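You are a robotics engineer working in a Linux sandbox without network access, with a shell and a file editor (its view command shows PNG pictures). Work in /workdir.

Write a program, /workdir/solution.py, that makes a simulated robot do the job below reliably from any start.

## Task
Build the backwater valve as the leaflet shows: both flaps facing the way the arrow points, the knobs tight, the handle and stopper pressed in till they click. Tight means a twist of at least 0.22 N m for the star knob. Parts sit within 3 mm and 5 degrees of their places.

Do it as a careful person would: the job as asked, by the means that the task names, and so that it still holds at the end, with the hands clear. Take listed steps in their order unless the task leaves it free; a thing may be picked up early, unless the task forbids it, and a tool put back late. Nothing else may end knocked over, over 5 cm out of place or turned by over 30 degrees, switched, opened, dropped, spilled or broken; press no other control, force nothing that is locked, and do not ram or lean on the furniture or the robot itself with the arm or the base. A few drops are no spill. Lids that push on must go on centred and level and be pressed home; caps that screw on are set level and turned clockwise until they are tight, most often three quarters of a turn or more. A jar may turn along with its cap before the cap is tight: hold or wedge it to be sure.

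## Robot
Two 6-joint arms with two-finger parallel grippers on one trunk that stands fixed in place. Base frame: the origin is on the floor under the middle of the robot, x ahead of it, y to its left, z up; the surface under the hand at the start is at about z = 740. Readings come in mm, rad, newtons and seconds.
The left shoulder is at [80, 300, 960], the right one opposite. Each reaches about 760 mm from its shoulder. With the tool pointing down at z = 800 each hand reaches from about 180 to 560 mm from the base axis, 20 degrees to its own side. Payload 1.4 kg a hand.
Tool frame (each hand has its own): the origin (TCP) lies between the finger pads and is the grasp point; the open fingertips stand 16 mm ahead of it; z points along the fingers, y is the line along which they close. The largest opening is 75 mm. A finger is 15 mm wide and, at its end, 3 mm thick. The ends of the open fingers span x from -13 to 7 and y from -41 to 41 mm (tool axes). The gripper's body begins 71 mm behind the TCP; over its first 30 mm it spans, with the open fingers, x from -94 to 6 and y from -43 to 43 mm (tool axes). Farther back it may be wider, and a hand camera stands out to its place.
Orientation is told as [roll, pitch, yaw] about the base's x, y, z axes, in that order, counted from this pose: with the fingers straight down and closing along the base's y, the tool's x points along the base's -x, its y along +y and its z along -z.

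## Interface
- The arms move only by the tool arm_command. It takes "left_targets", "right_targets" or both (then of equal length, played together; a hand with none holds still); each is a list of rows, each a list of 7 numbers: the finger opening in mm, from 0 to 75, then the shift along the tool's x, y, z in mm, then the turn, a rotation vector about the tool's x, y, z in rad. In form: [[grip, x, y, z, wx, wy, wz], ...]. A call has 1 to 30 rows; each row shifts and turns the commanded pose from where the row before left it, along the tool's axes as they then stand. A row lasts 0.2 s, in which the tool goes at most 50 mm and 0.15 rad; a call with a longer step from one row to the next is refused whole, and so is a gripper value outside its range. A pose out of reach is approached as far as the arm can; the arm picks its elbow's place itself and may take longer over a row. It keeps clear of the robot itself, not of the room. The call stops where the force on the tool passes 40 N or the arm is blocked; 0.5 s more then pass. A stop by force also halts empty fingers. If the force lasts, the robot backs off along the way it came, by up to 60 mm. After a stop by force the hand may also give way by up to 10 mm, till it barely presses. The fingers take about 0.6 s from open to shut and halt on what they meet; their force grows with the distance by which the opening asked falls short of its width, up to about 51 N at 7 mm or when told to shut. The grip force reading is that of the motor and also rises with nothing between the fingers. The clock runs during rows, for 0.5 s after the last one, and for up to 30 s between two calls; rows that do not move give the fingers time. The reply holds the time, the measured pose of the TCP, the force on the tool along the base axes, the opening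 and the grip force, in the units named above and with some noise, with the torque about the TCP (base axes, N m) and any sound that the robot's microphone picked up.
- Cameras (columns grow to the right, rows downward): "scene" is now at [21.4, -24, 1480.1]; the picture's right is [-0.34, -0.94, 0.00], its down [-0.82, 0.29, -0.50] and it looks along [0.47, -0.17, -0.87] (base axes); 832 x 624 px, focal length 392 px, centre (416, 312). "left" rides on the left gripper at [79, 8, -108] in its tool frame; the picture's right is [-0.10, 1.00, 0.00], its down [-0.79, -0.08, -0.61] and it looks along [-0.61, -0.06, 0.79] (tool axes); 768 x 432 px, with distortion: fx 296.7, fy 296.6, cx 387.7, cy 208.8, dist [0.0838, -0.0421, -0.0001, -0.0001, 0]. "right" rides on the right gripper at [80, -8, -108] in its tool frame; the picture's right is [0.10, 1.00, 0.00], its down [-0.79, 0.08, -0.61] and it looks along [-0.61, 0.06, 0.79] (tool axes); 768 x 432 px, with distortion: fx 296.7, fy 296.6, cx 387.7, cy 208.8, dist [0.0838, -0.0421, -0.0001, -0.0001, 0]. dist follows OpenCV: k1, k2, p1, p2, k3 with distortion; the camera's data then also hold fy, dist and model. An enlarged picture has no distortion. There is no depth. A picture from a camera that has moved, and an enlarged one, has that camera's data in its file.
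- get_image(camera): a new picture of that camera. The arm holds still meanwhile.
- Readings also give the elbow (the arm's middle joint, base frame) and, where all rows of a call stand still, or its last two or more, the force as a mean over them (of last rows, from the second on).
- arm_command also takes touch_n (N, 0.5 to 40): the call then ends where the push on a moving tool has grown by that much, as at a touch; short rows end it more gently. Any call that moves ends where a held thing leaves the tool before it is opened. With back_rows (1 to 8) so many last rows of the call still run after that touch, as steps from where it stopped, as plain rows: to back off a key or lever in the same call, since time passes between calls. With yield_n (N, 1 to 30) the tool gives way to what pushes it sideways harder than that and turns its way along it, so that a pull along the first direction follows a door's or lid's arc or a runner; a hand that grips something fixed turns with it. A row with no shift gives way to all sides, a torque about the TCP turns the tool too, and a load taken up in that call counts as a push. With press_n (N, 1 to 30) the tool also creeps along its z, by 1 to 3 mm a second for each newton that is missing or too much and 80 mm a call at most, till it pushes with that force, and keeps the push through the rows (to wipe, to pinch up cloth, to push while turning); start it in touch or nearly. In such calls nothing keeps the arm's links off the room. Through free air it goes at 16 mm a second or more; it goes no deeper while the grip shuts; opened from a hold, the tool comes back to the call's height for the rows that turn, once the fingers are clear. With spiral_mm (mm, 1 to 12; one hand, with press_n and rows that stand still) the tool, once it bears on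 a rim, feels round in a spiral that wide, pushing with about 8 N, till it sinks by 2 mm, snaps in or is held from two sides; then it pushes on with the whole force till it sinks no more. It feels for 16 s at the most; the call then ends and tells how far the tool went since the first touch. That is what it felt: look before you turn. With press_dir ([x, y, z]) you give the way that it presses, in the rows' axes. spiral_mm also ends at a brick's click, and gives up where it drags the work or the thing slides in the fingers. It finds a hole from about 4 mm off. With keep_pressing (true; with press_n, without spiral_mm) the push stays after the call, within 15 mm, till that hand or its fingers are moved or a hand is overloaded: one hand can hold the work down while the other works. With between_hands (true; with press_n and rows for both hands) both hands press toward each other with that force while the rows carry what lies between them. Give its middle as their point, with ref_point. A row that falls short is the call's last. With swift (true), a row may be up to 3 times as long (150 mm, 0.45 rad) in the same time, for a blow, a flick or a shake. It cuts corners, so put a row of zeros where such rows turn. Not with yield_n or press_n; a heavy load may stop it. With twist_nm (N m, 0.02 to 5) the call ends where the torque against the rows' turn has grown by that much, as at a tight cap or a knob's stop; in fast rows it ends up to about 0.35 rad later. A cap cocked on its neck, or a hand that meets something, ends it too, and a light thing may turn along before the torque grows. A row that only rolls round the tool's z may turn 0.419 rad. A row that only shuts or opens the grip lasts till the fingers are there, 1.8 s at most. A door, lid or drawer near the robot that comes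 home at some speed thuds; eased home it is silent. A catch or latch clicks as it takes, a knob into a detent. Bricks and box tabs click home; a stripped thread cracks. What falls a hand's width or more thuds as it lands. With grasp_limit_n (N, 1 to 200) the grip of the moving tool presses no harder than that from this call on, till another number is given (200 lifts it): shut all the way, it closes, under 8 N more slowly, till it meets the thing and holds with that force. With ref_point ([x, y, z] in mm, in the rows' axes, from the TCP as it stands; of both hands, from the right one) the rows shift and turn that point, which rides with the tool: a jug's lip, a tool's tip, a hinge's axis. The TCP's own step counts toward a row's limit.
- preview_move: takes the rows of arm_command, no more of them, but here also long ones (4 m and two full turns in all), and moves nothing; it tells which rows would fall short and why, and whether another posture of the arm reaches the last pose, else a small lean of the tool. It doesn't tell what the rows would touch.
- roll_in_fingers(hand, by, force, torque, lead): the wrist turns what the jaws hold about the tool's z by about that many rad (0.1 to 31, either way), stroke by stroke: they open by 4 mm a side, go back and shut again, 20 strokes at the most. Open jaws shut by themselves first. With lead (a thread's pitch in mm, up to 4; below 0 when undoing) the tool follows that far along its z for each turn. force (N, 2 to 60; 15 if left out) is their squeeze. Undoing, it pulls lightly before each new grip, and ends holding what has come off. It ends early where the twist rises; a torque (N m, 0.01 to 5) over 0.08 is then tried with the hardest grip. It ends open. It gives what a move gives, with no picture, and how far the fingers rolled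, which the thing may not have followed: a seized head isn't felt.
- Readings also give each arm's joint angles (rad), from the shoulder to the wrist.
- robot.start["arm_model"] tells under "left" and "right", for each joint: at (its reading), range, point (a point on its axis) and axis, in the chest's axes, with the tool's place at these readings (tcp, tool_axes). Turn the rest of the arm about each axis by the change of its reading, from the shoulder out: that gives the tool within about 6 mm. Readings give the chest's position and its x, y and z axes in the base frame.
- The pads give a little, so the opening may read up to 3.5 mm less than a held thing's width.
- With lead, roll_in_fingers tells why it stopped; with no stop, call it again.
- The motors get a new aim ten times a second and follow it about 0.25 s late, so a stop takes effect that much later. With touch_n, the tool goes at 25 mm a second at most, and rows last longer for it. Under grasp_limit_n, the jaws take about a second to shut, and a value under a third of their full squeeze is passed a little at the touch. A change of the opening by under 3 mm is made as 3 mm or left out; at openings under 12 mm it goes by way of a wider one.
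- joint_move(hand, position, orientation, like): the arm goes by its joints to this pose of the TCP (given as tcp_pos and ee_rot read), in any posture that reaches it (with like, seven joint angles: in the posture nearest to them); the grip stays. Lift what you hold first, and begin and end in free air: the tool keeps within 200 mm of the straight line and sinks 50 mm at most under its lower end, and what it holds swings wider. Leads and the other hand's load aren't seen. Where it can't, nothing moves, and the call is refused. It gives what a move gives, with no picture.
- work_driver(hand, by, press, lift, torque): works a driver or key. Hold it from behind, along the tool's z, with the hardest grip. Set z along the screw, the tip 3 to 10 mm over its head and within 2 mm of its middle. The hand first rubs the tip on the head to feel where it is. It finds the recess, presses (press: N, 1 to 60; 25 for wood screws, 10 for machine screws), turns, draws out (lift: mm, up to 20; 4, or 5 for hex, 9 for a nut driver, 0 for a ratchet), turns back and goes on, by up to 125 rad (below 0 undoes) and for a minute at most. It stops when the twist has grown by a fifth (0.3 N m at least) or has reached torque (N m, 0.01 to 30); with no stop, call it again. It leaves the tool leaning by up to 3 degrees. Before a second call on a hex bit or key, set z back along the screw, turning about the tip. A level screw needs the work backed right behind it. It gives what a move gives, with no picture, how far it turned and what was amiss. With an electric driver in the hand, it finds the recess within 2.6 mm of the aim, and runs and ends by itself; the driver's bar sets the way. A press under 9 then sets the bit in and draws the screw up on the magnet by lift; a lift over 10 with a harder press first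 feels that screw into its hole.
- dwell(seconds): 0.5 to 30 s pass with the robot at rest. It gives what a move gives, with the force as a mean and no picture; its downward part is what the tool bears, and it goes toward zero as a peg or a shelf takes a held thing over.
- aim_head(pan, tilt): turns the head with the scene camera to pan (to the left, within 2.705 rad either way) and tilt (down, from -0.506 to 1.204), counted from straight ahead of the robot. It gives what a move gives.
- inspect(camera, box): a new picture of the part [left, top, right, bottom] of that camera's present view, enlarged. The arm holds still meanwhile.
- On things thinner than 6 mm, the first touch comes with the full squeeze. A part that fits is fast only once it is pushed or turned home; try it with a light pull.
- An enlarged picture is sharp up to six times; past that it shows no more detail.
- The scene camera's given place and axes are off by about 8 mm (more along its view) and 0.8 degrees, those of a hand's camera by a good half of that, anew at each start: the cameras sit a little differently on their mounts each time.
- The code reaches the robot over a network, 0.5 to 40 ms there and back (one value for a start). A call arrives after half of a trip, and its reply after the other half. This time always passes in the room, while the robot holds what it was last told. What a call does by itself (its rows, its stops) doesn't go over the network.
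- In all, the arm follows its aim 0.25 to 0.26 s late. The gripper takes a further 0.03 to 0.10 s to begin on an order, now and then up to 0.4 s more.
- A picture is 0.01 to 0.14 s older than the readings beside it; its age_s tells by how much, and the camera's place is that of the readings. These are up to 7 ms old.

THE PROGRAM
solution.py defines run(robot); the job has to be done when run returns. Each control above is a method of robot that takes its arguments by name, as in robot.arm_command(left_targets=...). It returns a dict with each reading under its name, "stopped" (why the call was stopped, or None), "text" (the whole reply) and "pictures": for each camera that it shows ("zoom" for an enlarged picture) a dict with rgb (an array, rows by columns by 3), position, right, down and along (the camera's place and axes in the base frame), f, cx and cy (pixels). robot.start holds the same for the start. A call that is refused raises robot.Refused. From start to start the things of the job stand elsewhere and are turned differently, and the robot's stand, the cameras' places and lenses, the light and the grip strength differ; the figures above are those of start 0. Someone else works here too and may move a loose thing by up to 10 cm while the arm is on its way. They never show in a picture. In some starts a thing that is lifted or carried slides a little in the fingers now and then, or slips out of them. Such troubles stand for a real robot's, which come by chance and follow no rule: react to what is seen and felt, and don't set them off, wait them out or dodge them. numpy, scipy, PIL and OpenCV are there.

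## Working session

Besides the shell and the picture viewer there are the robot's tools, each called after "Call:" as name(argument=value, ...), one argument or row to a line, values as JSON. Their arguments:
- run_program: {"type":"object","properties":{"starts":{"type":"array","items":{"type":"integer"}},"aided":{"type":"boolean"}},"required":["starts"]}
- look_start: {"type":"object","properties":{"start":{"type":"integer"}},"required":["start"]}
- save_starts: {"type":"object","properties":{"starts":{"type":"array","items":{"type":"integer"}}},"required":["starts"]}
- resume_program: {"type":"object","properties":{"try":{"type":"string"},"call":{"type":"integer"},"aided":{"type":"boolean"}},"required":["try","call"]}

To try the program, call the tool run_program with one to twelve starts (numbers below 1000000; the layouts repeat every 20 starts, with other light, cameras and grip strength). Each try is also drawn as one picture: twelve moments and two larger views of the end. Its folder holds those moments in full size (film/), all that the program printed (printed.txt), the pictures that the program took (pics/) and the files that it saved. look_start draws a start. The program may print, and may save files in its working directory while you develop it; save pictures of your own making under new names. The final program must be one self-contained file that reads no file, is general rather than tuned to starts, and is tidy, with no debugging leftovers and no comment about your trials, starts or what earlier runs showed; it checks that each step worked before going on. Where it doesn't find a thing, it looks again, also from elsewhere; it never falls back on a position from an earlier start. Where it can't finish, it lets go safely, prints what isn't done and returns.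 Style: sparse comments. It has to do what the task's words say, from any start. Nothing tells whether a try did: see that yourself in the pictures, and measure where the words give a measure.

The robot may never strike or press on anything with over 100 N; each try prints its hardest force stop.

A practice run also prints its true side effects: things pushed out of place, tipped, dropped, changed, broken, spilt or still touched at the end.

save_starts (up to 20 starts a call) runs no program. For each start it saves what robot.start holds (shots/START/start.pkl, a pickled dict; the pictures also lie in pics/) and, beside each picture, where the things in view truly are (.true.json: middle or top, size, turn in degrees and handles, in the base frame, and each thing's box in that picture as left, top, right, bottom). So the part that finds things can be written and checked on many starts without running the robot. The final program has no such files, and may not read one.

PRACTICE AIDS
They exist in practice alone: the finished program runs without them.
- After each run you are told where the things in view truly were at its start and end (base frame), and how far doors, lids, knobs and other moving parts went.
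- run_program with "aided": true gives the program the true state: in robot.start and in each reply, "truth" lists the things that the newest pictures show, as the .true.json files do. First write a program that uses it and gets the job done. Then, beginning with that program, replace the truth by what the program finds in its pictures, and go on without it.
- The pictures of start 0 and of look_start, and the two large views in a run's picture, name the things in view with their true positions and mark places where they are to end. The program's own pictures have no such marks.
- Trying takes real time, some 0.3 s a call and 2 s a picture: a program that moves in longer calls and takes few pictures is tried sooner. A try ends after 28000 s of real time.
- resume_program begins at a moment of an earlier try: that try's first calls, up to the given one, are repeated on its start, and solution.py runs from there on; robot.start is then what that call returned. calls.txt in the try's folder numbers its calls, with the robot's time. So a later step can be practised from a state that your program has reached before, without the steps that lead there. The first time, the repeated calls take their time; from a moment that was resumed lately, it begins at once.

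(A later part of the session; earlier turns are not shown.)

```bash
cd /workdir && cat src/arm.py
```

```text
# ---------------------------------------------------------------- arms and cameras

HANDS = ("left", "right")
STAND = Shape().box(-300, 150, -430, 430, 0, 915, False).box(-120, 90, -90, 90, 900, 1560, False)
# Expected sizes of an arm's errors: joint offsets, sag, play, and where it stands from the work.
ERROR_SIZES = np.r_[[0.03] * 5, 0.06, 1e-6, 0.001, 0.002, 0.004, 0.006, 0.006, 1e-6, 0.004, 0.004, 0.004, 0.004, 0.015,
                    15, 15, 1.5, 0.003, 0.003, 0.015]
SHARPEST = 4.0  # pixels per mm worth having
LEVERS = vec(600, 600, 450, 300, 230, 170)


class Trouble(Exception):
    """A step that did not work."""


class Thing:
    def __init__(self, name, shape, T):
        self.name, self.shape, self.T = name, shape, T

    def corners(self):
        return apply(self.T, np.concatenate(self.shape.corners))

    def middle(self):
        return apply(self.T, sum(self.shape.bounds) / 2)


class Camera:
    def __init__(self, cell, name):
        self.cell, self.name = cell, name
        self.wide = cell.robot.start["pictures"][name]

    def sight(self, T=None):
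        """An empty view from where the camera is, or from T."""
        view = copy.copy(self.blank)
        view.T, view.blocks = self.pose() if T is None else T, self.cell.blocks(self.name)
        return view

    def blank(self):
        return View(self.wide)

    def look(self, points=None, margin=0.0):
        """A new picture: the whole, or the part that holds the points and a margin (mm) round them."""
        box = None if points is None else self.box(np.atleast_2d(points), margin)
        if box is None:
            picture = self.cell.call("get_image", camera=self.name)["pictures"][self.name]
        else:
            picture = self.cell.call("inspect", camera=self.name, box=box)["pictures"]["zoom"]
        view = View(picture, self.pose())
        view.blocks = self.cell.blocks(self.name)
        return view

    def box(self, points, margin):
        view = self.sight()
        depth = apply(inv(view.T), points)[:, 2:]
        if depth.min() < 30:
            return None
        uv, pad = view.project(points), margin * view.f / depth
        low, high = np.clip((uv - pad).min(0), 0, view.size), np.clip((uv + pad).max(0), 0, view.size)
        share = max(((high - low) / view.size).max(), 1 / 6, view.f / depth.mean() / SHARPEST)
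        if share > 0.85:
            return None
        size = np.round(view.size * share)
        corner = np.round(np.clip((low + high - size) / 2, 0, view.size - size))
        return [int(v) for v in (*corner, *(corner + size))]


class Head(Camera):
    def __init__(self, cell):
        super().__init__(cell, "scene")
        self.given, self.fix = camera_pose(self.wide), np.eye(4)
        self.home = self.angles = tuple(cell.robot.start["head pan, tilt"])

    def pose(self):
        return self.given @ self.fix

    def turn(self, pan, tilt):
        if (pan, tilt) != self.angles:
            self.cell.call("aim_head", pan=float(pan), tilt=float(tilt))
            self.angles = (pan, tilt)
            self.given = camera_pose(self.cell.call("get_image", camera="scene")["pictures"]["scene"])


class Arm(Camera):
    """Poses are true ones, unless they are called read or aim: those are as the motors tell them."""

    def __init__(self, cell, hand):
        super().__init__(cell, hand)
        self.kin = Kinematics(cell.robot.start, hand)
        self.take(cell.robot.start)
        self.aim, self.grip = self.read, OPEN
        self.errors, self.sightings = np.zeros(len(ERROR_SIZES)), []
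        self.mount = self.mount_prior = inv(self.read) @ camera_pose(self.wide)
        self.mount_sizes = vec(4, 4, 4, 0.007, 0.007, 0.007)
        self.held, self.hold, self.grasp, self.taken, self.local = None, None, np.eye(4), np.eye(4), np.eye(4)
        self.sure = None
        self.rest = self.folded(1.2)

    def folded(self, outward, forward=0.0):
        """A posture that keeps the hand high over all that may stand on the bench."""
        return vec(-outward * self.kin.sign, forward - 0.3, 1.7 - forward, 1.2, 0, 0)

    def take(self, reply):
        h = self.name
        if h + "_tcp_pos" in reply:
            self.read = pose(reply[h + "_tcp_pos"], Rotation.from_euler("xyz", reply[h + "_ee_rot"]).as_matrix() @ DOWN_POSE)
            self.q = self.kin.solve(self.read)[0]
            self.opening = float(reply[h + "_opening"])
            self.force, self.torque = vec(*reply[h + "_contact_force"]), vec(*reply[h + "_ft_torque"])

    # ---- what the joints' errors do

    def bend(self, q, e):
        load = self.kin.load(q)
        return e[:6] + e[6:12] * load + e[12:18] * np.tanh(load / 0.1)

    def footing(self, e):
        """Where the arm stands, with the correction that holds near its present posture."""
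        return self.local @ twisted(np.eye(4), e[18:24], self.kin.base)

    def place(self, q=None, errors=None):
        q, e = self.q if q is None else q, self.errors if errors is None else errors
        return self.footing(e) @ self.kin.forward(q + self.bend(q, e))

    def pose(self):
        return self.place() @ self.mount

    def joints_for(self, T):
        """The motors' angles for a tool pose, and their margin from the limits."""
        true, margin = self.kin.solve(inv(self.footing(self.errors)) @ T)
        if margin < -0.12 or true[2] <= FORE_BEND:
            return true, margin
        q = true - self.bend(true - self.errors[:6], self.errors)
        return q, self.kin.margin(q)

    def margins(self, T):
        """The same margin, roughly, for many poses."""
        q, margin = self.kin.solve(inv(self.footing(self.errors)) @ T)
        q = q - self.bend(vec(0, 0.7, 1.1, 0.6, 0, 0), self.errors)
        return np.where(q[..., 2] < FORE_BEND + 0.06, np.minimum(margin, 0), self.kin.margin(q))

    def aim_for(self, T):
        return self.kin.forward(self.joints_for(T)[0])

    def learn(self, T, fit):
        """Takes in how a thing known to be at T was seen from here; the fit turns about the tool."""
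        slop = np.diag(vec(0.7, 0.7, 0.7, 0.002, 0.002, 0.002) ** 2)
        weight = np.linalg.cholesky(np.linalg.inv(2 * fit.spread() + slop)).T
        self.sightings.append((self.q, T @ inv(fit.T) @ self.pose(), weight))
        sizes = np.r_[ERROR_SIZES, self.mount_sizes]

        def misfit(x):
            out, mount = [x / sizes], twisted(self.mount_prior, x[-6:], TIPS)
            for q, camera, weight in self.sightings:
                tool = self.place(q, x)
                r = weight @ twist_between(camera, tool @ mount, tool[:3, 3])
                out.append(r / (1 + r @ r / 25) ** 0.25)
            return np.concatenate(out)

        x, steps = np.r_[self.errors, twist_between(self.mount_prior, self.mount, TIPS)], np.diag(sizes / 100)
        for _ in range(3):
            r = misfit(x)
            x = x - steps @ np.linalg.lstsq(np.array([misfit(x + d) - r for d in steps]).T, r, rcond=None)[0]
        self.errors, self.mount = x[:-6], twisted(self.mount_prior, x[-6:], TIPS)

    # ---- room

    def shape(self, opening=None, camera=True):
        opening = self.opening if opening is None else opening
        return hand_shape(self.name if camera else None, 2 * round(opening / 2))

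    def links(self, q):
        return self.kin.chain(q + self.errors[:6])[0] + self.errors[18:21]

    def bodies(self, q=None, opening=None):
        q = self.q if q is None else q
        return [(self.shape(opening), self.place(q)), (link_shape(self.links(q)), np.eye(4))]

    def blocks(self, q):
        hand, links = self.bodies(q)
        return {self.name: (*hand, 2.5 if self.sightings else 12.0), self.name + " arm": (*links, 5.0)}

    def room(self, q, obstacles, opening=None, load=None):
        """How far the arm, its hand and a load (points in tool axes) stay from the obstacles and the table."""
        hand, balls = self.shape(opening).cloud, link_balls(self.links(q))
        points = np.r_[apply(self.place(q), hand if load is None else np.r_[hand, load]), balls[:, :3]]
        radius = np.r_[np.zeros(len(points) - len(balls)), balls[:, 3]]
        return min([(points[:, 2] - radius).min() - TABLE] +
                   [shape.clearance(apply(inv(T), points), radius) for shape, T in obstacles])

    def room_at(self, T, obstacles, opening=None, load=None):
        q, margin = self.joints_for(T)
        return self.room(q, obstacles, opening, load) if margin > 0 else -100.0

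    def route(self, goal, want, slope):
        """Corners of a path in joint angles whose room grows by slope from both ends to want."""
        obstacles, rng = self.cell.obstacles(self), self.cell.rng
        load = apply(self.grasp, self.held.shape.cloud) if self.held else None
        ends = [(q, self.room(q, obstacles, None, load) - 1.5) for q in (self.q, goal)]

        def length(a, b):
            return np.linalg.norm((b - a) * LEVERS, axis=-1)

        def advance(a, b):
            """How far, as a share, the way from a to b is free."""
            done, good, total = 0.0, 0.0, length(a, b) + 1e-6
            while good < 1:
                q = a + (b - a) * min(1.0, done / total)
                spare = self.room(q, obstacles, None, load) - min(want, *(r + slope * length(q, e) for e, r in ends))
                if spare < 0:
                    break
                good, done = min(1.0, done / total), done + spare + 10
            return good

        def shortened(path):
            for _ in range(25 * (len(path) > 2)):
                i, j = sorted(rng.choice(len(path) - 1, 2, replace=False))
                a, b = (path[k] + (path[k + 1] - path[k]) * rng.choice([s, rng.random()]) for k, s in ((i, 0), (j, 1)))
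                new = path[:i + 1] + [a, b] + path[j + 1:]
                new = [q for q, after in zip(new, new[1:]) if length(q, after) > 1e-6] + [goal]
                if sum(map(length, new, new[1:])) + 60 * len(new) < sum(map(length, path, path[1:])) + 60 * len(path) and advance(a, b) == 1:
                    path = new
                if len(path) < 3:
                    break
            return path

        if advance(self.q, goal) == 1:
            return [self.q, goal]
        trees = ([[self.q]], [[goal]])
        for k in range(800):
            tree, other = trees[k % 2], trees[1 - k % 2]
            branch = tree[int(rng.random() ** 0.7 * len(tree))]
            step = (rng.normal(size=6) + vec(0, -0.6, 0, 0, 0, 0)) * rng.uniform(0.08, 0.4)
            step = np.clip(branch[-1] + step, self.kin.low + 0.06, self.kin.high - 0.06) - branch[-1]
            share = advance(branch[-1], branch[-1] + step)
            if share > 0.3:
                tree.append(branch + [branch[-1] + step * share])
                meet = min(other, key=lambda b: length(b[-1], tree[-1][-1]))
                if advance(tree[-1][-1], meet[-1]) == 1:
                    path = tree[-1] + meet[::-1]
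                    return shortened(path[::-1] if k % 2 else path)

    # ---- moving

    def send(self, aims, grips=None, **options):
        """Returns why the move was cut short, if it was."""
        grips = grips or [self.grip] * len(aims)
        for k in range(0, len(aims), 30):
            part = aims[k:k + 30]
            steps = [inv(a) @ b for a, b in zip([self.aim] + part, part)]
            rows = [[float(v) for v in (grip, *D[:3, 3], *rotvec(D))] for grip, D in zip(grips[k:], steps)]
            reply = self.cell.call("arm_command", **{self.name + "_targets": rows}, **options)
            self.aim = self.read if reply["stopped"] or "out of reach" in reply["text"] else part[-1]
            if reply["stopped"]:
                return reply["stopped"]

    def travel(self, goal, want=25.0):
        """To a tool pose or to joint angles, round what is in the way."""
        self.local, self.sure = np.eye(4), None
        if goal.ndim == 2:
            goal, margin = self.joints_for(goal)
            if margin < 0:
                raise Trouble(f"out of the {self.name} arm's reach")
        path = self.route(goal, want, 0.2) or self.route(goal, want / 2, 0.05)
        if not path:
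            raise Trouble(f"no clear way for the {self.name} arm")
        self.aim, aims = self.read, []
        stride, swing = (28, 0.085) if self.held else (44, 0.13)
        for a, b in zip(path, path[1:]):
            n = 1
            while True:
                poses = [self.kin.forward(a + (b - a) * s * s * (3 - 2 * s)) for s in np.linspace(0, 1, n + 1)]
                over = max(max(d / stride, t / swing) for d, t in map(gap, poses, poses[1:]))
                if over <= 1:
                    break
                n = max(n + 1, int(n * over))
            aims += poses[1:]
        stop = self.send(aims + aims[-1:])
        if stop:
            raise Trouble(f"the {self.name} arm was stopped on its way: {stop}")

    def glide(self, T, speed=80.0, **options):
        """In a straight line, at this speed (mm/s)."""
        goal = self.aim_for(T)
        d, a = gap(self.aim, goal)
        n = math.ceil(max(d / (0.2 * speed), a / min(0.12, 0.0012 * speed), 0.5))
        return self.send([blend(self.aim, goal, k / n) for k in range(1, n + 1)] + [goal], **options)

    def settle(self, T, within, points=(TIPS, (0, 0, -30)), tries=4, most=25.0):
        """Takes out what the soft joints leave of a move, as it shows at these points (tool axes); returns what is left."""
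        goal = self.aim_for(T)
        for k in range(tries + 1):
            off = np.linalg.norm((apply(self.read, points) - apply(goal, points)) * (1, 1, 0.5), axis=1).max()
            if off < within or off > most or k == tries:
                return off
            self.aim = blend(goal, self.read, 0.7 if k else 1.0)
            if self.send([goal, goal]):
                return math.inf

    def fingers(self, opening):
        self.grip = float(np.clip(opening, 0, OPEN))
        self.send([self.aim] * 2)

    def retire(self):
        if np.abs(self.q - self.rest).max() > 0.1:
            self.travel(self.rest)


class Cell:
    """The robot and what is known of the things round it."""

    def __init__(self, robot):
        self.robot, self.things, self.heard, self.rng = robot, {}, "", np.random.default_rng(0)
        self.arms = [Arm(self, hand) for hand in HANDS]
        self.head = Head(self)

    def call(self, tool, **arguments):
        try:
            reply = getattr(self.robot, tool)(**arguments)
        except self.robot.Refused as why:
            raise Trouble(f"the robot refused a call: {why}")
        self.heard += " ".join(line for line in reply["text"].splitlines() if "heard" in line)
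        for arm in self.arms:
            arm.take(reply)
        for arm in self.arms:
            if arm.held and arm.opening < arm.hold.width - 4.5:
                lost, arm.held = self.things.pop(arm.held.name), None
                raise Trouble(f"the {lost.name} slipped out of the fingers")
            if arm.held:
                arm.held.T = arm.place() @ arm.grasp
        return reply

    def other(self, arm):
        return self.arms[arm is self.arms[0]]

    def obstacles(self, arm=None, without=()):
        """With an arm: what it has to keep clear of now. Without: what stands on the bench."""
        skip = [*without, *([arm.held] if arm else [a.held for a in self.arms])]
        found = [(STAND, np.eye(4))] + [(t.shape, t.T) for t in self.things.values() if t not in skip]
        return found + (self.other(arm).bodies() if arm else [])

    def blocks(self, camera):
        found = {t.name: (t.shape, t.T, 0.5) for t in self.things.values()}
        for arm in self.arms:
            found.update({arm.name: (arm.shape(camera=False), arm.place(), 1.5)} if arm.name == camera else arm.blocks(arm.q))
        return found
```

```bash
cd /workdir && cat src/plan.py src/act.py
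```

```text
# ---------------------------------------------------------------- grips and how to chain them

Grip = collections.namedtuple("Grip", "T width opening cost")
Kind = collections.namedtuple("Kind", "grips lift middle")
BACK_OFF, EXTRA_LEG = 70.0, 2.0


def pinch(tip, R, width, cost=0.0, spare=14.0):
    """The grip that has the fingertips at this point of a thing."""
    return Grip(pose(vec(*tip) - 14 * R[:, 2], R), width, min(OPEN, width + spare), cost)


def tip_drop(lean):
    return 2 * math.cos(lean) + 6.5 * abs(math.sin(lean))


def angles(first, last, step):
    return np.radians(np.arange(first, last + 0.1, step))


def gate_grips():
    for yaw, lean in itertools.product((0, math.pi), angles(-90, 90, 7.5)):
        for depth, cost in ((7, 0.0), (1, 0.5))[:1 + (abs(lean) > 1)]:
            tip = rz(yaw) @ vec(depth * math.sin(lean), 0, 118.5 + tip_drop(lean))
            yield pinch(tip, tool_axes(yaw, lean), 44, cost)
    for yaw, lean in itertools.product((-math.pi / 2, math.pi / 2), angles(-60, 75, 15)):
        yield pinch(rz(yaw) @ vec(10 * math.sin(lean), 0, 111.5 + tip_drop(lean)), tool_axes(yaw, lean), 14)
    for y, z, off, flip in itertools.product((-41, 41), (22, 97), angles(-45, 45, 7.5), (0, math.pi)):
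        inward = math.atan2(-math.copysign(1, y), math.copysign(1, z - 60))
        yield pinch((0, y, z), tool_axes(math.pi / 2, inward + off) @ rz(flip), 6, 0.4, 20)


def gasket_grips():
    for lean, flip, side in itertools.product(angles(0, 45, 7.5), (0, math.pi), (-1, 1)):
        z = tip_drop(lean) - 5.5
        for y in (-40, -20, 0, 20, 40):
            yield pinch((96 * side, y, z), tool_axes(math.pi / 2 + flip, lean), 28, (y / 50) ** 2, 12)
        for x in (-30, 0, 30):
            yield pinch((x, 77 * side, z), tool_axes(flip, lean), 26, (x / 50) ** 2, 12)


def lid_grips():
    for lean, flip, y in itertools.product(angles(-15, 52.5, 7.5), (0, math.pi), (-20, 0)):
        tip = vec(BAR, 0, 12 + tip_drop(lean)) + rz(flip) @ vec(0, y + 14 * math.sin(lean), 0)
        yield pinch(tip, tool_axes(math.pi / 2 + flip, lean), 14, abs(y) / 30, 20)
    for lean, yaw in itertools.product(angles(0, 45, 15), angles(0, 345, 15)):
        yield pinch((TEST, 0, 10.5 + tip_drop(lean)), tool_axes(yaw, lean), 36, 3.0)


def knob_grips():
    for lean, k in itertools.product(angles(-15, 52.5, 7.5), range(10)):
        yaw = math.pi / 2 + k * FIFTH / 2
        yield pinch(rz(yaw) @ vec(4 * math.sin(lean) - 4 * math.cos(lean), 0, 6 + tip_drop(lean)), tool_axes(yaw, lean), 36)


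def handle_grips():
    for lean, flip in itertools.product(angles(-180, 172.5, 7.5), (0, math.pi)):
        R = tool_axes(math.pi / 2 + flip, lean)
        for depth in (7, 3, 0):
            yield pinch(vec(0, 0, 48.5) + R @ vec(1, 0, depth), R, 56, (7 - depth) / 8, 12)
        yield pinch(vec(0, 0, 31) + R @ vec(1, 0, 4), R, 22, 1.0)


def stopper_grips():
    for lean, yaw in itertools.product(angles(-15, 52.5, 7.5), angles(0, 345, 15)):
        yield pinch((0, 0, 16.5 + tip_drop(lean)), tool_axes(yaw, lean), 26, spare=18)


@functools.lru_cache(None)
def kind_of(shape):
    grips, lift, middle = {GATE: (gate_grips, 50, 62), GASKET: (gasket_grips, 25, 0), LID: (lid_grips, 45, 5), KNOB: (knob_grips, 35, 15),
                           HANDLE: (handle_grips, 35, 40), STOPPER: (stopper_grips, 35, 16)}[shape]
    fit = [g for g in grips() if shape.clearance(apply(g.T, hand_shape("left", g.opening).cloud)) > 1.2]
    return Kind(fit, lift, vec(0, 0, middle))


def backed(T, by=BACK_OFF, up=1.0):
    """Tool poses drawn back along the fingers, and up."""
    way = up * UP - T[..., :3, 2]
    return shifted(T, way * by / np.linalg.norm(way, axis=-1, keepdims=True))


def strain(margin):
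    return np.where(margin > 0.035, 1.5 * np.clip(1 - margin / 0.35, 0, 1) ** 3, np.inf)


class Planner:
    """Finds the holds that take a thing to a goal: one, or more by way of the bench or from hand to hand.

    A hold is a number that stands for an arm and a grip. A goal is a cost and the poses that the thing passes through."""

    def __init__(self, cell, thing, goals):
        self.cell, self.thing, self.goals, self.kind = cell, thing, goals, kind_of(thing.shape)
        self.holder = next((arm for arm in cell.arms if arm.held is thing), None)
        self.grips = list(self.kind.grips)
        if self.holder:
            self.grips.append(self.holder.hold._replace(T=inv(self.holder.grasp)))
        self.G = np.array([g.T for g in self.grips])
        self.obstacles = cell.obstacles(without=[thing])
        self.cost = np.tile([g.cost for g in self.grips], 2)
        self.put = np.array([cost + self.strains(np.array(poses)).max(0) for cost, poses in goals])
        self.places = [thing.T]
        self.rest = self.resting(self.places)
        self.swap, self.checked = None, {}

    def hold(self, h):
        return self.cell.arms[h // len(self.grips)], self.grips[h % len(self.grips)]

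    def strains(self, poses, change=lambda T: T):
        parts = [change(poses[k:k + 200, None] @ self.G) for k in range(0, len(poses), 200)]
        return np.hstack([np.concatenate([strain(arm.margins(T)) for T in parts]) for arm in self.cell.arms])

    def resting(self, places):
        poses = np.array(places)
        corners = np.concatenate(hand_shape("left", OPEN).corners)
        lowest = np.array([(poses[:, 2] @ G @ np.c_[corners, np.ones(len(corners))].T).min(1) for G in self.G]).T
        cost = np.maximum.reduce([self.strains(poses), self.strains(poses, backed) / 2,
                                  self.strains(poses, lambda T: shifted(T, self.kind.lift * UP)) / 2])
        return np.where(np.tile(lowest, 2) > TABLE + 2, cost, np.inf)

    def add_bench(self):
        self.places += self.cell.free_places(self.thing)
        self.rest = np.r_[self.rest[:1], self.resting(self.places)[1:]]

    def add_air(self):
        rng, n = np.random.default_rng(1), len(self.grips)
        self.air = np.array([pose(p - R @ self.kind.middle, R) for p, R in
                             zip(self.cell.free_air(5000), Rotation.random(5000, rng).as_matrix())])
        pull = np.cross(self.kind.middle - self.G[:, :3, 3], self.air[:, None, 2, :3])
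        twist = np.abs((pull * self.G[:, :3, 1]).sum(2)) / 60
        self.aloft = np.maximum(self.strains(self.air), self.strains(self.air, lambda T: backed(T, 60, 0))) + np.tile(twist ** 2, 2)
        like = np.exp(-8 * self.aloft)
        pairs = -np.log(like[:, :n].T @ like[:, n:] + 1e-300) / 8
        self.swap = np.full((2 * n, 2 * n), np.inf)
        self.swap[:n, n:] = np.where(pairs < 20, np.maximum(pairs, 0), np.inf)
        self.swap[n:, :n] = self.swap[:n, n:].T

    # ---- checks, made only for the steps that a chain would use

    def room_to_take(self, h, P):
        arm, grip = self.hold(h)
        T, obstacles = P @ grip.T, self.obstacles + [(self.thing.shape, P)]
        return min(arm.room_at(T, self.obstacles, grip.opening), arm.room_at(backed(T, 12), obstacles, grip.opening) + 1,
                   arm.room_at(backed(T, 35), obstacles, grip.opening), arm.room_at(backed(T), obstacles, grip.opening) - 4,
                   arm.room_at(shifted(T, self.kind.lift * UP), self.obstacles, grip.width))

    def room_to_put(self, h, k):
        arm, grip = self.hold(h)
        poses = self.goals[k][1]
        return min(min(arm.room_at(P @ grip.T, self.obstacles, grip.width + 8) for P in poses),
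                   arm.room_at(backed(poses[-1] @ grip.T, 40), self.obstacles, grip.width + 8))

    def room_between(self, a, b):
        (giver, g), (taker, t) = self.hold(a), self.hold(b)
        pairs = [(g.T, g.width, backed(t.T, d, 0), t.opening) for d in (0, 30)]
        pairs += [(backed(g.T, d, 0), g.width + 8, t.T, t.width) for d in (0, 30)]
        room = 60.0
        for A, wide_a, B, wide_b in pairs:
            if room > 4:
                room = min(room, giver.shape(wide_a).clearance(apply(inv(A) @ B, taker.shape(wide_b).cloud), within=15))
        return min(room, *(self.thing.shape.clearance(apply(backed(x.T, d, 0), taker.shape(x.opening).cloud)) + 3
                           for x in (g, t) for d in (15, 35))) if room > 4 else room

    def meeting(self, a, b):
        (giver, g), (taker, t) = self.hold(a), self.hold(b)
        cost = self.aloft[:, a] + self.aloft[:, b]
        for k in np.argsort(cost)[:12]:
            P = self.air[k]
            load = apply(inv(g.T), self.thing.shape.cloud)
            if np.isfinite(cost[k]) and giver.room_at(P @ g.T, self.obstacles, g.opening, load) > 30:
                links = giver.bodies(giver.joints_for(P @ g.T)[0])[1:]
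                if min(taker.room_at(backed(P @ t.T, d, 0), self.obstacles + links, t.opening) for d in (0, 60)) > 20:
                    return P

    def passes(self, step):
        """Checks a step; one that fails is struck out, and one with little room costs more."""
        if step not in self.checked:
            what, h, k = step
            table, at = {"place": (self.rest, (k, h)), "put": (self.put, (k, h)), "pass": (self.swap, (h, k))}[what]
            room = (self.room_to_take(h, self.places[k]) if what == "place" else
                    self.room_to_put(h, k) if what == "put" else self.room_between(h, k) - 2)
            self.checked[step] = self.meeting(h, k) if what == "pass" and room > 2 else room
            extra = np.inf if room <= 2 or self.checked[step] is None else max(0.0, 0.1 * (5 - room))
            table[at] += extra
            return extra == 0
        return True

    # ---- search

    def chain(self):
        direct = self.put.min(0)
        value, by_bench, by_air = self.cost + direct, np.full(len(direct), np.inf), np.full(len(direct), np.inf)
        for _ in range(3 if len(self.places) > 1 or self.swap is not None else 0):
            if len(self.places) > 1:
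                onward = (self.rest[1:] + value).min(1)
                by_bench = (self.rest[1:] + onward[:, None]).min(0) + EXTRA_LEG
            if self.swap is not None:
                by_air = (self.swap + value).min(1) + 1.5 * EXTRA_LEG
            value = self.cost + np.minimum.reduce([direct, by_bench, by_air])
        if self.holder:
            h = (self.cell.arms.index(self.holder) + 1) * len(self.grips) - 1
            total, steps = value[h], []
        else:
            h = int(np.argmin(self.rest[0] + value))
            total, steps = self.rest[0, h] + value[h], [("place", h, 0)]
        while np.isfinite(total) and len(steps) < 12:
            way = np.argmin([direct[h], by_bench[h], by_air[h]])
            if way == 0:
                return total, steps + [("put", h, int(np.argmin(self.put[:, h])))]
            if way == 1:
                k = 1 + int(np.argmin(self.rest[1:, h] + onward))
                after = int(np.argmin(self.rest[k] + value))
                steps += [("place", h, k), ("place", after, k)]
            else:
                after = int(np.argmin(self.swap[h] + value))
                steps.append(("pass", h, after))
            h = after
        return np.inf, None

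    def best(self):
        for _ in range(2500):
            total, steps = self.chain()
            if steps is None or all([self.passes(step) for step in steps]):
                return total, steps
        return np.inf, None

    def solve(self):
        """Steps: ("take", arm, grip), ("lay", pose), ("pass", pose, arm, grip) and at last ("put", goal's poses)."""
        total, steps = self.best()
        for widen, bound in ((self.add_bench, 1.5 * EXTRA_LEG), (self.add_air, 4 * EXTRA_LEG)):
            if total > bound:
                widen()
                total, steps = self.best()
        if steps is None:
            raise Trouble(f"no way found to bring the {self.thing.name} to its place")
        self.total, holding, plan = total, bool(self.holder), []
        for step in steps:
            what, h, k = step
            if what == "place":
                plan.append(("lay", self.places[k]) if holding else ("take", *self.hold(h)))
                holding = not holding
            else:
                plan.append(("put", self.goals[k][1]) if what == "put" else ("pass", self.checked[step], *self.hold(k)))
        return plan


# ---------------------------------------------------------------- handling things

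ARM_SLOP, GRASP_SLOP = vec(2, 2, 2, 0.006, 0.006, 0.006), vec(2.5, 0.7, 2.5, 0.02, 0.06, 0.02)
HEAD_SURE = stiffness((0.3, 0.3, 0.3, 0.001, 0.001, 0.001))


def corners_of(thing):
    return apply(thing.T, np.concatenate(thing.shape.corners))


def in_series(*infos):
    """The information that is left when the errors of several measurements add up."""
    return np.linalg.inv(sum(np.linalg.inv(info + stiffness((100, 100, 100, 1, 1, 1))) for info in infos))


def sideways_doubt(info, points, centre):
    """How far (mm, one sigma) these points may be off sideways."""
    J = np.array([np.r_[axis, np.cross(p - centre, axis)] for p in points for axis in np.eye(3)[:2]])
    return math.sqrt(((J @ np.linalg.inv(info)) * J).sum(1).max())


class Hands(Bench):
    def spot(self, arm, thing, loose, mm=14):
        """Fits a thing that this hand does not hold in its view."""
        view = arm.look(corners_of(thing), mm).without(thing.name)
        fit = find_edges(thing.shape, thing.T, [view], loose)
        self.note("spot", view, thing.shape, fit, thing.T, loose)
        if fit.support < 0.35:
            raise Trouble(f"the {thing.name} is not where it was")
        return fit.T

    def regard(self, arm, view):
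        """Finds how the held thing sits in the fingers."""
        thing, tool = arm.held, arm.place()
        view, grip = view.without(thing.name), apply(tool, TIPS)
        loose = stiffness(GRASP_SLOP, tool[:3, :3])
        fit = find_edges(thing.shape, tool @ arm.taken, [view], loose, grip)
        self.note("held", view, thing.shape, fit, tool @ arm.taken, loose)
        if fit.support > 0.3:
            thing.T, arm.grasp = fit.T, inv(tool) @ fit.T
        return fit.info * (fit.support > 0.3) + loose

    def set_by_valve(self, arm, view, centre):
        """Corrects an arm, and its view, by how the valve shows; returns how sure that is."""
        seen = view.without(*self.built)
        prior = stiffness(ARM_SLOP) if arm.sure is None else arm.sure
        fit = find_edges(self.valve, self.body.T, [seen], prior, centre)
        self.note("valve", seen, self.valve, fit, self.body.T, prior)
        if fit.support < 0.45:
            return prior
        change = self.body.T @ inv(fit.T)
        view.T, arm.local = change @ view.T, change @ arm.local
        return fit.info + stiffness(ARM_SLOP)

    def gauge(self, arm, focus, watcher=None):
        """Finds where the held thing truly is against the valve; focus is the points to look at."""
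        thing, centre = arm.held, apply(arm.place(), TIPS)
        view = arm.look(focus, 45)
        in_hand = self.regard(arm, view)
        at_valve = self.set_by_valve(arm, view, centre)
        T, info = arm.place() @ arm.grasp, in_series(in_hand, at_valve)
        thing.T = T
        for camera in (watcher, self.head):
            if camera and camera.sight().without(thing.name).information(thing.shape, T, centre).any():
                view = camera.look(focus, 60)
                sure = HEAD_SURE
                if camera is watcher:
                    sure = watcher.sure = self.set_by_valve(watcher, view, centre)
                fit = find_edges(thing.shape, thing.T, [view.without(thing.name)], in_series(info, sure) / 2, centre, spacing=4)
                self.note("watch" if camera is watcher else "top", view.without(thing.name), thing.shape, fit, thing.T, in_series(info, sure) / 2)
                if fit.support > 0.4:
                    thing.T, info = fit.T, info + in_series(fit.info, sure)
        slid_by = np.linalg.solve(in_hand, in_series(in_hand, at_valve) @ twist_between(T, thing.T, centre))
        arm.grasp = arm.taken = inv(arm.place()) @ twisted(T, slid_by, centre)
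        arm.local = thing.T @ inv(arm.place() @ arm.grasp) @ arm.local
        return info

    def post_watcher(self, arm, poses, focus):
        """Sends the free hand to where its camera best adds to this one's view of the held thing."""
        watcher, thing, centre = self.other(arm), arm.held, apply(arm.place(), TIPS)
        slop, own = stiffness(ARM_SLOP), arm.sight()

        def information(view, known=0):
            return in_series(view.without(thing.name).information(thing.shape, thing.T, centre) + known,
                             view.without(*self.built).information(self.valve, self.body.T, centre) + slop)

        known = information(own, stiffness(GRASP_SLOP, arm.place()[:3, :3]))
        obstacles = self.obstacles(watcher) + [b for P in poses for b in arm.bodies(arm.joints_for(P @ inv(arm.grasp))[0], OPEN)]
        options = itertools.islice(self.viewpoints(watcher, focus.mean(0), (170, 340), (0.1, 0.95), obstacles, 45), 50)
        rated = [(sideways_doubt(known + information(watcher.sight(watcher.place(q) @ watcher.mount)), corners_of(thing), centre), q) for q in options]
        print('   watcher', sideways_doubt(known, corners_of(thing), centre), np.sort([r for r, _ in rated])[:5], len(rated))
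        for _, q in sorted(rated, key=lambda r: r[0])[:3]:
            try:
                watcher.travel(q, 40)
                return watcher
            except Trouble:
                pass

    def reach_to(self, arm, T, speed=25.0):
        stop = arm.glide(T, speed, touch_n=14)
        arm.settle(T)
        self.say(arm, "reach", stop)

    def clasp(self, arm, thing, grip):
        arm.fingers(0)
        self.say(arm, "clasp")
        if not -6 < arm.opening - grip.width < 3:
            arm.fingers(grip.opening)
            raise Trouble(f"the {thing.name} was not gripped")
        arm.held, arm.hold = thing, grip
        seen = inv(arm.place()) @ thing.T
        ideal = inv(grip.T)
        x = twist_between(ideal, seen, TIPS) * vec(1, 0, 1, 0, 1, 0)
        arm.grasp = arm.taken = twisted(ideal, x, TIPS)

    def unhand(self, arm, spare=10.0):
        arm.held = None
        arm.fingers(arm.hold.width + spare)

    def take(self, thing, arm, grip):
        self.other(arm).retire()
        arm.fingers(grip.opening)
        arm.travel(backed(thing.T @ grip.T))
        for by in (25, 0):
            thing.T = self.spot(arm, thing, [8, 8, 2.5, 0.008, 0.008, 0.1])
            self.reach_to(arm, backed(thing.T @ grip.T, by), 60 if by else 25)
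        self.clasp(arm, thing, grip)
        self.say(arm, "lift", arm.glide(shifted(arm.place(), kind_of(thing.shape).lift * UP), 50))
        self.regard(arm, arm.look(corners_of(thing), 10))

    def lay(self, arm, P):
        thing = arm.held
        arm.travel(shifted(P, kind_of(thing.shape).lift * UP) @ inv(arm.grasp))
        self.regard(arm, arm.look(corners_of(thing), 10))
        arm.glide(shifted(P, 6 * UP) @ inv(arm.grasp))
        self.say(arm, "lay", arm.glide(shifted(P, -3 * UP) @ inv(arm.grasp), 12, touch_n=8))
        self.unhand(arm)
        thing.T = P
        arm.glide(backed(arm.place(), 50))
        thing.T = self.spot(arm, thing, [8, 8, 2.5, 0.008, 0.008, 0.1])

    def hand_over(self, giver, P, taker, grip):
        thing = giver.held
        giver.travel(P @ inv(giver.grasp))
        self.regard(giver, giver.look(corners_of(thing), 10))
        taker.fingers(grip.opening)
        taker.travel(backed(thing.T @ grip.T, 60, 0))
        for by in (25, 0):
            taker.local = thing.T @ inv(self.spot(taker, thing, [5, 5, 5, 0.02, 0.02, 0.02])) @ taker.local
            self.reach_to(taker, backed(thing.T @ grip.T, by, 0), 60 if by else 25)
        self.clasp(taker, thing, grip)
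        self.unhand(giver)
        self.say(giver, "back", giver.glide(backed(giver.place(), 60, 0)))
        giver.retire()
        self.regard(taker, taker.look(corners_of(thing), 10))

    def bring(self, thing, goals):
        """Gets the thing into a hold from which it can reach a goal; returns the arm and that goal's poses."""
        for _ in range(8):
            plan = Planner(self, thing, goals).solve()
            self.tell(plan)
            (what, *step), arm = plan[0], next((a for a in self.arms if a.held is thing), None)
            if what == "put":
                return arm, step[0]
            if what == "take":
                self.take(thing, *step)
            elif what == "lay":
                self.lay(arm, *step)
            else:
                self.hand_over(arm, *step)
        raise Trouble(f"no good hold on the {thing.name}")

    def line_up(self, arm, P, focus, watcher, lead):
        """Brings the held thing to P; lead is its points that go in first."""
        for _ in range(3):
            arm.glide(P @ inv(arm.grasp))
            arm.settle(P @ inv(arm.grasp), 0.8, apply(arm.grasp, lead))
            before = apply(arm.held.T, lead)
            info = self.gauge(arm, focus, watcher)
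            change = np.abs(apply(arm.held.T, lead) - before)[:, :2].max()
            self.say(arm, "line up", (round(change, 2), round(sideways_doubt(info, before, apply(arm.place(), TIPS)), 2)))
            if change < 0.6:
                break
        arm.glide(P @ inv(arm.grasp))
        self.say(arm, "settled", arm.settle(P @ inv(arm.grasp), 0.45, apply(arm.grasp, lead), 10))
```

```bash
cd /workdir && cat tmp/surtest.py dv.py src/dev.py tmp/lay.py
```

```text
import os,sys;os.environ['MODS']='geo vis parts hand arm sur'
exec(open('/workdir/dv.py').read());exec(open('/workdir/tmp/lay.py').read().replace('from geo import *',''))
class Fake:
    Refused=ValueError
    def __init__(s,i,d=None):
        s.start=pickle.load(open(f'/workdir/shots/{i}/start.pkl','rb'));s.pic=dict(s.start['pictures']['scene']);s.n=0
        if d: s.pic['rgb']=d['rgb']
    def get_image(s,camera): return dict(text='',pictures={'scene':s.pic})
    def inspect(s,camera,box):
        s.n+=1;l,t,r,b=box;k=832/(r-l);p=dict(s.pic);p['rgb']=cv2.resize(s.pic['rgb'][t:b,l:r],(832,round((b-t)*k)),interpolation=cv2.INTER_CUBIC);p.update(f=p['f']*k,cx=(p['cx']-l)*k,cy=(p['cy']-t)*k)
        return dict(text='',pictures={'zoom':p})
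D=dict(zip((0,13,14,15,4,5),kept('006','wide')));ims=[]
for a in sys.argv[1].split(','):
    i=int(a.strip('w'));d=D[i] if 'w' in a else None;r=Fake(i,d);c=Bench(r);t0=time.time()
    for k,arm in enumerate(c.arms):
        if d: arm.q=d['q'][k]
        arm.travel=lambda *a:None
    c.head.turn=lambda *a:None
    try: c.find_body()
    except Trouble as e: print(a,e);continue
    c.forget_views();c.scan(c.head);B=LAY[i]['body'];W=c.body.T@inv(B)
    print(a,'body',fmt(twist_between(B,c.body.T,B[:3,3])).round(1),'bench',apply(inv(c.body.T),c.top[0][:3,3]).round()[:2],c.top[1].round(),'missing',c.missing(),'unseen',len(c.unseen),'zooms',r.n,'%.1fs'%(time.time()-t0))
    T=[(n,t) for n,ts in LAY[i].items() if n!='body' for t in ts];o=''
    for t in c.things.values():
        if t.name in SORTS:
            n,x=min(T,key=lambda e:np.linalg.norm(apply(W,e[1]['centre'])-t.middle()));e=np.linalg.norm((apply(W,x['centre'])-t.middle())[:2])
            o+=f" {t.name[:5]}:{e:.0f}/{deg(wrap(yaw_of(inv(W)@t.T)-rad(x['yaw']),FIFTH if 'knob' in n else 2*math.pi)):.0f}"+(f"t{deg(tilt_of(t.T)):.0f}" if tilt_of(t.T)>.1 else '')
    print('    ',o);v=c.head.look();ims.append(draw(v.without(*v.blocks),[(t.shape,t.T) for t in c.things.values()],1,2))
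show(ims[:4],cols=2)
import json,glob,pickle,os,sys,time
from scipy.optimize import least_squares
exec(''.join(open(f'/workdir/src/{n}.py').read() for n in os.environ.get('MODS','geo vis parts hand arm').split()))
from PIL import Image
np.set_printoptions(precision=2,suppress=True,linewidth=170)
def load(path):
    path=path[:-4] if path.endswith('.png') else path
    p=json.load(open(path+'.json'));p['rgb']=np.array(Image.open(path+'.png').convert('RGB'));return p
def draw(view,items,scale=1,sp=3):
    im=cv2.resize(view.rgb,None,fx=scale,fy=scale,interpolation=cv2.INTER_CUBIC)
    for k,(s,T) in enumerate(items):
        _,uv,_=view.edges_of(s,T,sp)
        for u,v in (uv+.5)*scale-.5:
            im[int(round(v)):int(round(v))+1+(scale>1),int(round(u)):int(round(u))+1+(scale>1)]=[(0,255,0),(0,255,255),(255,0,255),(0,80,255)][k%4]
    return im
def show(ims,out='/workdir/tmp/a.jpg',cols=2,scale=1):
    w=max(i.shape[1] for i in ims);h=max(i.shape[0] for i in ims)
    m=np.zeros((h*((len(ims)+cols-1)//cols),w*min(cols,len(ims)),3),np.uint8)
    for j,i in enumerate(ims): m[j//cols*h:j//cols*h+i.shape[0],j%cols*w:j%cols*w+i.shape[1]]=i
    if scale!=1: m=cv2.resize(m,None,fx=scale,fy=scale,interpolation=cv2.INTER_AREA)
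    Image.fromarray(m).save(out,quality=93,subsampling=0)

def kept(run,tag):
    out=[]
    for f in sorted(glob.glob(f'/workdir/runs/{run}*/v*_{tag}.pkl')):
        d=pickle.load(open(f,'rb'));d['view']=View(dict(rgb=d['rgb'],f=d['f'],cx=d['c'][0]+.5,cy=d['c'][1]+.5),d['T']);out.append(d)
    return out
def fmt(x): return np.r_[x[:3],np.degrees(x[3:])]

def refine(make,p0,sig,data,iters=4,reach=5,floor=.12,shared=None,quiet=False):
    """data: dicts view,T,prior,loose,centre(opt),arg(opt). Joint fit of shape parameters and poses."""
    p=np.array(p0,float);p0=p.copy();n=len(p)
    for it in range(iters):
        H=np.diag(1/np.array(sig,float)**2);b=H@(p0-p);rr=[];cache={}
        for d in data:
            v=d['view'];arg=d.get('arg',())
            if arg not in cache: cache[arg]=[make(p,*arg)]+[make(p+np.eye(n)[k]*.02,*arg) for k in range(n)]
            Ss=cache[arg];S=Ss[0];c=apply(d['T'],d.get('anchor',np.zeros(3)))
            f=fit_edges(S,d['T'],[v],d['loose'],reach if it else 2*reach,c,d['prior'],3);T=d['T']=f.T;d['support']=f.support;c=f.centre
            eye=apply(inv(T),v.T[:3,3]);Ls=[s.segments(eye) for s in Ss];L=Ls[0]
            ln=np.linalg.norm(v.project(apply(T,L[:,1]))-v.project(apply(T,L[:,0])),axis=1).clip(0,2000);tot=np.r_[0,np.cumsum(ln+1e-9)];at=np.arange(1.5,tot[-1],3.)
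            k=np.searchsorted(tot,at)-1;s=((at-tot[k])/(tot[k+1]-tot[k]))[:,None]
            pts=lambda L:L[k,0]*(1-s)+L[k,1]*s
            P=pts(L);ok=~S.hides(P,eye)&v.sees(apply(T,P));k,s=k[ok],s[ok];W=apply(T,pts(L));uv=v.project(W)
            if len(k)<10: continue
            t=v.project(W+.01*(L[k,1]-L[k,0])@T[:3,:3].T)-uv;t/=np.linalg.norm(t,axis=1)[:,None];nn=t[:,::-1]*(1,-1)
            g=v.contrast(uv,nn,reach+1);a,bb,cc=g[:,:-2],g[:,1:-1],g[:,2:]
            sc=np.where((bb>=a)&(bb>cc),bb,0)*np.exp(-.5*(np.arange(-reach,reach+1)/(.7*reach))**2);m=sc.argmax(1);i=np.arange(len(m))
            r=-(m-reach+.5*(a-cc)[i,m]/np.minimum((a-2*bb+cc)[i,m],-1e-6));w=(sc[i,m]>floor*.5)*strength(bb[i,m])/(1+(r/1.5)**2)/1.5**2
            Jp=np.array([((v.project(apply(T,pts(Lk)))-uv)*nn).sum(1)/.02 for Lk in Ls[1:]]).T;Jx=jacobian(v,W,nn,c)
            st=np.diag(1/np.array(d['loose'],float)**2);A=Jx.T@(w[:,None]*Jx)+st;Bm=Jp.T@(w[:,None]*Jx);gx=Jx.T@(w*r)-st@twist_between(T,d['prior'],c)
            H+=Jp.T@(w[:,None]*Jp)-Bm@np.linalg.solve(A,Bm.T);b-=Jp.T@(w*r)-Bm@np.linalg.solve(A,gx);rr.append(r[w>.02])
        p=p+np.linalg.solve(H,b)
    if not quiet: print('mad %.2f'%np.median(abs(np.concatenate(rr))),'support',np.array([d['support'] for d in data][:12]),'\n p',p,'\n sd',np.sqrt(np.diag(np.linalg.inv(H))))
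    return p


# ================================================================ DEV ONLY
import pickle, os, time, traceback
np.set_printoptions(precision=2, suppress=True, linewidth=190)
SAVED = {}
def truth_things(reply):
    out = {}
    t = reply.get("truth") or []
    if isinstance(t, dict): t = t.get("things", [])
    for e in t: out.setdefault(e["name"], []).append(e)
    return out
def body_from_block(b):
    y = rad(b['yaw']); return pose(vec(*b['centre'][:2], 890) + rz(y + math.pi / 2) @ vec(155, 250, 0), rz(y))
def keep(tag, view, **kw):
    k = len(SAVED); SAVED[k] = tag
    v = copy.copy(view); v.tone = None; v.blocks = {}
    pickle.dump(dict(tag=tag, rgb=view.rgb, T=view.T, f=view.f, c=view.c, **kw), open(f"v{k:03d}_{tag}.pkl", "wb"))
def overlay(name, view, items, sp=4):
    im = view.rgb.copy()
    for k, (s, T) in enumerate(items):
        _, uv, _ = view.edges_of(s, T, sp)
        for u, v in uv: im[int(round(v)), int(round(u))] = [(0, 255, 0), (0, 255, 255), (255, 0, 255)][k % 3]
    cv2.imwrite(f"{name}.jpg", im[..., ::-1], [cv2.IMWRITE_JPEG_QUALITY, 93])
def fmt(x): return np.r_[x[:3], np.degrees(x[3:])]
class Pk(pickle.Pickler):
    def persistent_id(s, o):
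        if o is s.robot: return 'robot'
        if isinstance(o, (Shape, type)):
            for n, v in globals().items():
                if v is o: return n
class Un(pickle.Unpickler):
    def persistent_load(s, n): return s.robot if n == 'robot' else globals()[n]
def checkpoint(c, tag):
    with open(f'state_{c.calls}.pkl', 'wb') as f:
        p = Pk(f); p.robot = c.robot; p.dump(c)
    print(f'=== CHECKPOINT {tag} call {c.calls} real {time.time() - T0:.0f}s')
def restore(robot, path):
    u = Un(open(path, 'rb')); u.robot = robot; c = u.load(); c.shots = 0; CELL.append(c)
    return c
T0 = time.time(); VERBOSE = True; CELL = []
def desc(p):
    def g(a, x):
        z = x.T[:3, 2]; return f"{a.name[0].upper()}w{x.width}({np.round(apply(x.T,(0,0,14))).astype(int).tolist()} {deg(math.acos(max(-1, min(1, -z[2])))):.0f})".replace(', ', ',')
    return ' '.join(g(s[1], s[2]) if s[0] == 'take' else f"lay{np.round(s[1][:2,3])}" if s[0] == 'lay' else f"PASS t{deg(tilt_of(s[1])):.0f} " + g(s[2], s[3]) if s[0] == 'pass' else 'put%.0f' % (s[1][-1][2, 3] - 890) for s in p)
TRUE_NAMES = {'steel gate': 'steel flap gate', 'black gate': 'black flap gate', 'lid': 'backwater valve lid', 'gasket': 'lid gasket', 'stopper': 'test stopper', 'handle': 'locking handle', 'knob': 'star knob'}
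class Dev:
    calls = shots = 0
    log = []
    truth = None
    def call(c, tool, **kw):
        c.calls += 1
        r = super().call(tool, **kw); c.reply = {k: v for k, v in r.items() if k != 'pictures'}
        if r.get('truth'): c.truth = truth_things(r)
        t = r['text']
        for line in t.split('\n'):
            if any(w in line.lower() for w in ('sound', 'heard', 'click', 'thud')) and 'no sound' not in line.lower(): print('   SOUND', c.calls, line[:200])
        return r
    def say(c, arm, tag, reply=None):
        print(f'[{c.calls}] {arm.name[0]} {tag}', 'at', apply(inv(c.body.T), arm.place()[:3, 3]).round(1), 'lag', (arm.read[:3, 3] - arm.aim[:3, 3]).round(1), 'open', arm.opening, 'F', arm.force, 'Tq', arm.torque, '' if reply is None else str(reply)[:70])
        if c.log and VERBOSE: print('        settle', *c.log)
        c.log.clear()
    def note(c, tag, view, shape, fit, prior, loose=None):
        c.shots += 1
        print(f'   {c.calls:03d}_{tag} sup {fit.support:.2f} n {fit.count} moved', fmt(twist_between(prior, fit.T, fit.centre)).round(1))
        overlay(f'o{c.calls:03d}_{tag}', view, [(shape, fit.T)])
        v = copy.copy(view); v.tone = v.free = None; v.maps = {}; v.rgb = cv2.imencode('.png', view.rgb)[1]
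        with open(f'n{c.calls:03d}_{tag}.pkl', 'wb') as f:
            p = Pk(f); p.robot = c.robot; p.dump(dict(view=v, shape=shape, fit=fit, prior=prior, loose=loose))
    def tell(c, plan): print('PLAN', desc(plan))
    def free_places(s, thing):
        if thing.shape is GATE: return []
        out = []; obs = s.obstacles(without=[thing]); rng = np.random.default_rng(0)
        for _ in range(4000):
            p = apply(s.body.T, (rng.uniform(-600, 560), rng.uniform(-350, 200), 0)); P = turned(thing.T, rz(rng.uniform(0, 6.283)), thing.T[:3, 3]); P[:2, 3] = p[:2]; P[2, 3] += TABLE - corners_of(thing)[:, 2].min()
            if min(np.linalg.norm(p[:2] - a.kin.base[:2]) for a in s.arms) > 620: continue
            pts = apply(P, thing.shape.cloud); l = apply(inv(s.body.T), pts)
            if l[:, 1].min() > -260 and l[:, 1].max() < 220 and min(sh.clearance(apply(inv(T), pts)) for sh, T in obs) > 18: out.append(P)
            if len(out) >= 500: break
        return out
    def free_air(s, n): return np.random.default_rng(0).uniform((300, -200, 980), (520, 200, 1150), (n, 3))
    def where(c, name):
        r = c.call('get_image', camera='scene')
        print('   TRUE', name, [(apply(inv(c.body.T) @ c.W, vec(*t['centre'])).round(1), round(deg(wrap(rad(t['yaw']) - yaw_of(inv(c.W) @ c.body.T)))), t.get('tilt')) for t in truth_things(r).get(TRUE_NAMES[name], [])])
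class DevCell(Dev, Hands): pass
def dev_setup(robot, hands=("left", "right")):
    c = DevCell(robot); TR = truth_things(robot.start); c.valve = BODY; c.built = ['body']; CELL.append(c)
    for a in c.arms: a.glide(shifted(a.place(), vec(-40, 0, 130)), 200)
    for a in c.arms: a.retire()
    TR.update(truth_things(c.call('get_image', camera='scene')))
    Bt = body_from_block(TR['lever block'][0]); c.anchor(Bt); c.W = W = c.body.T @ inv(Bt)
    def P(t, z): return W @ pose((*t['centre'][:2], z), rz(rad(t['yaw'])))
    for n, m, s, z in (('steel flap gate', 'steel gate', GATE, 750), ('black flap gate', 'black gate', GATE, 750), ('backwater valve lid', 'lid', LID, 740), ('lid gasket', 'gasket', GASKET, 756),
                    ('lever block', 'block', BLOCK, 740), ('gate rack', 'rack', RACK, 740), ('gasket rest', 'rest', REST, 740), ('test stopper', 'stopper', STOPPER, 740)):
        c.things[m] = Thing(m, s, P(TR[n][0], z) @ pose((-4 * (s is GATE), 0, 0)))
    for k, t in enumerate(TR['star knob']): c.things[f'knob {k}'] = Thing(f'knob {k}', KNOB, P(t, 740))
    t = TR['locking handle'][0]; R = rz(rad(t['yaw'])) @ rx(rad(t['tilt']))
    c.things['handle'] = Thing('handle', HANDLE, W @ pose(vec(*t['centre']) - R @ vec(0, 0, 29), R))
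    for a in c.arms:
        if a.name in hands: c.calibrate(a); a.retire()
    return c
def run(robot):
    try: main(robot)
    except Exception:
        print(traceback.format_exc()[-700:]); checkpoint(CELL[-1], 'crash')
def noted(path):
    u = Un(open(path, 'rb')); u.robot = None; d = u.load(); v = d['view']; rgb = cv2.imdecode(v.rgb, 1)
    d['view'] = View(dict(rgb=rgb, f=v.f, cx=v.c[0] + .5, cy=v.c[1] + .5), v.T); d['view'].blocks = v.blocks
    return d
import sys,json,pickle,os; sys.path.insert(0,'/workdir/src')
from geo import *
np.set_printoptions(precision=1,suppress=True,linewidth=170)
LAY={}
for i in range(20):
    if not os.path.exists(f'/workdir/shots/{i}'): continue
    seen={}
    for c in ['scene','left','right']:
        for t in json.load(open(f'/workdir/shots/{i}/pics/000_{c}.true.json'))['things']:
            seen[(t['name'],tuple(t['centre']))]=t
    L={}
    for t in seen.values(): L.setdefault(t['name'],[]).append(t)
    b=L['lever block'][0];y=rad(b['yaw'])
    p=vec(*b['centre'][:2],890)+rz(y+math.pi/2)@vec(155,250,0)
    L['body']=pose(p,rz(y));LAY[i]=L
st=pickle.load(open('/workdir/shots/0/start.pkl','rb'))
K={h:Kinematics(st,h) for h in ('left','right')}
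def P(t,z): return pose((*t['centre'][:2],z),rz(rad(t['yaw'])))
def mg(h,Ts): return min(K[h].solve(T)[1] for T in Ts)
```

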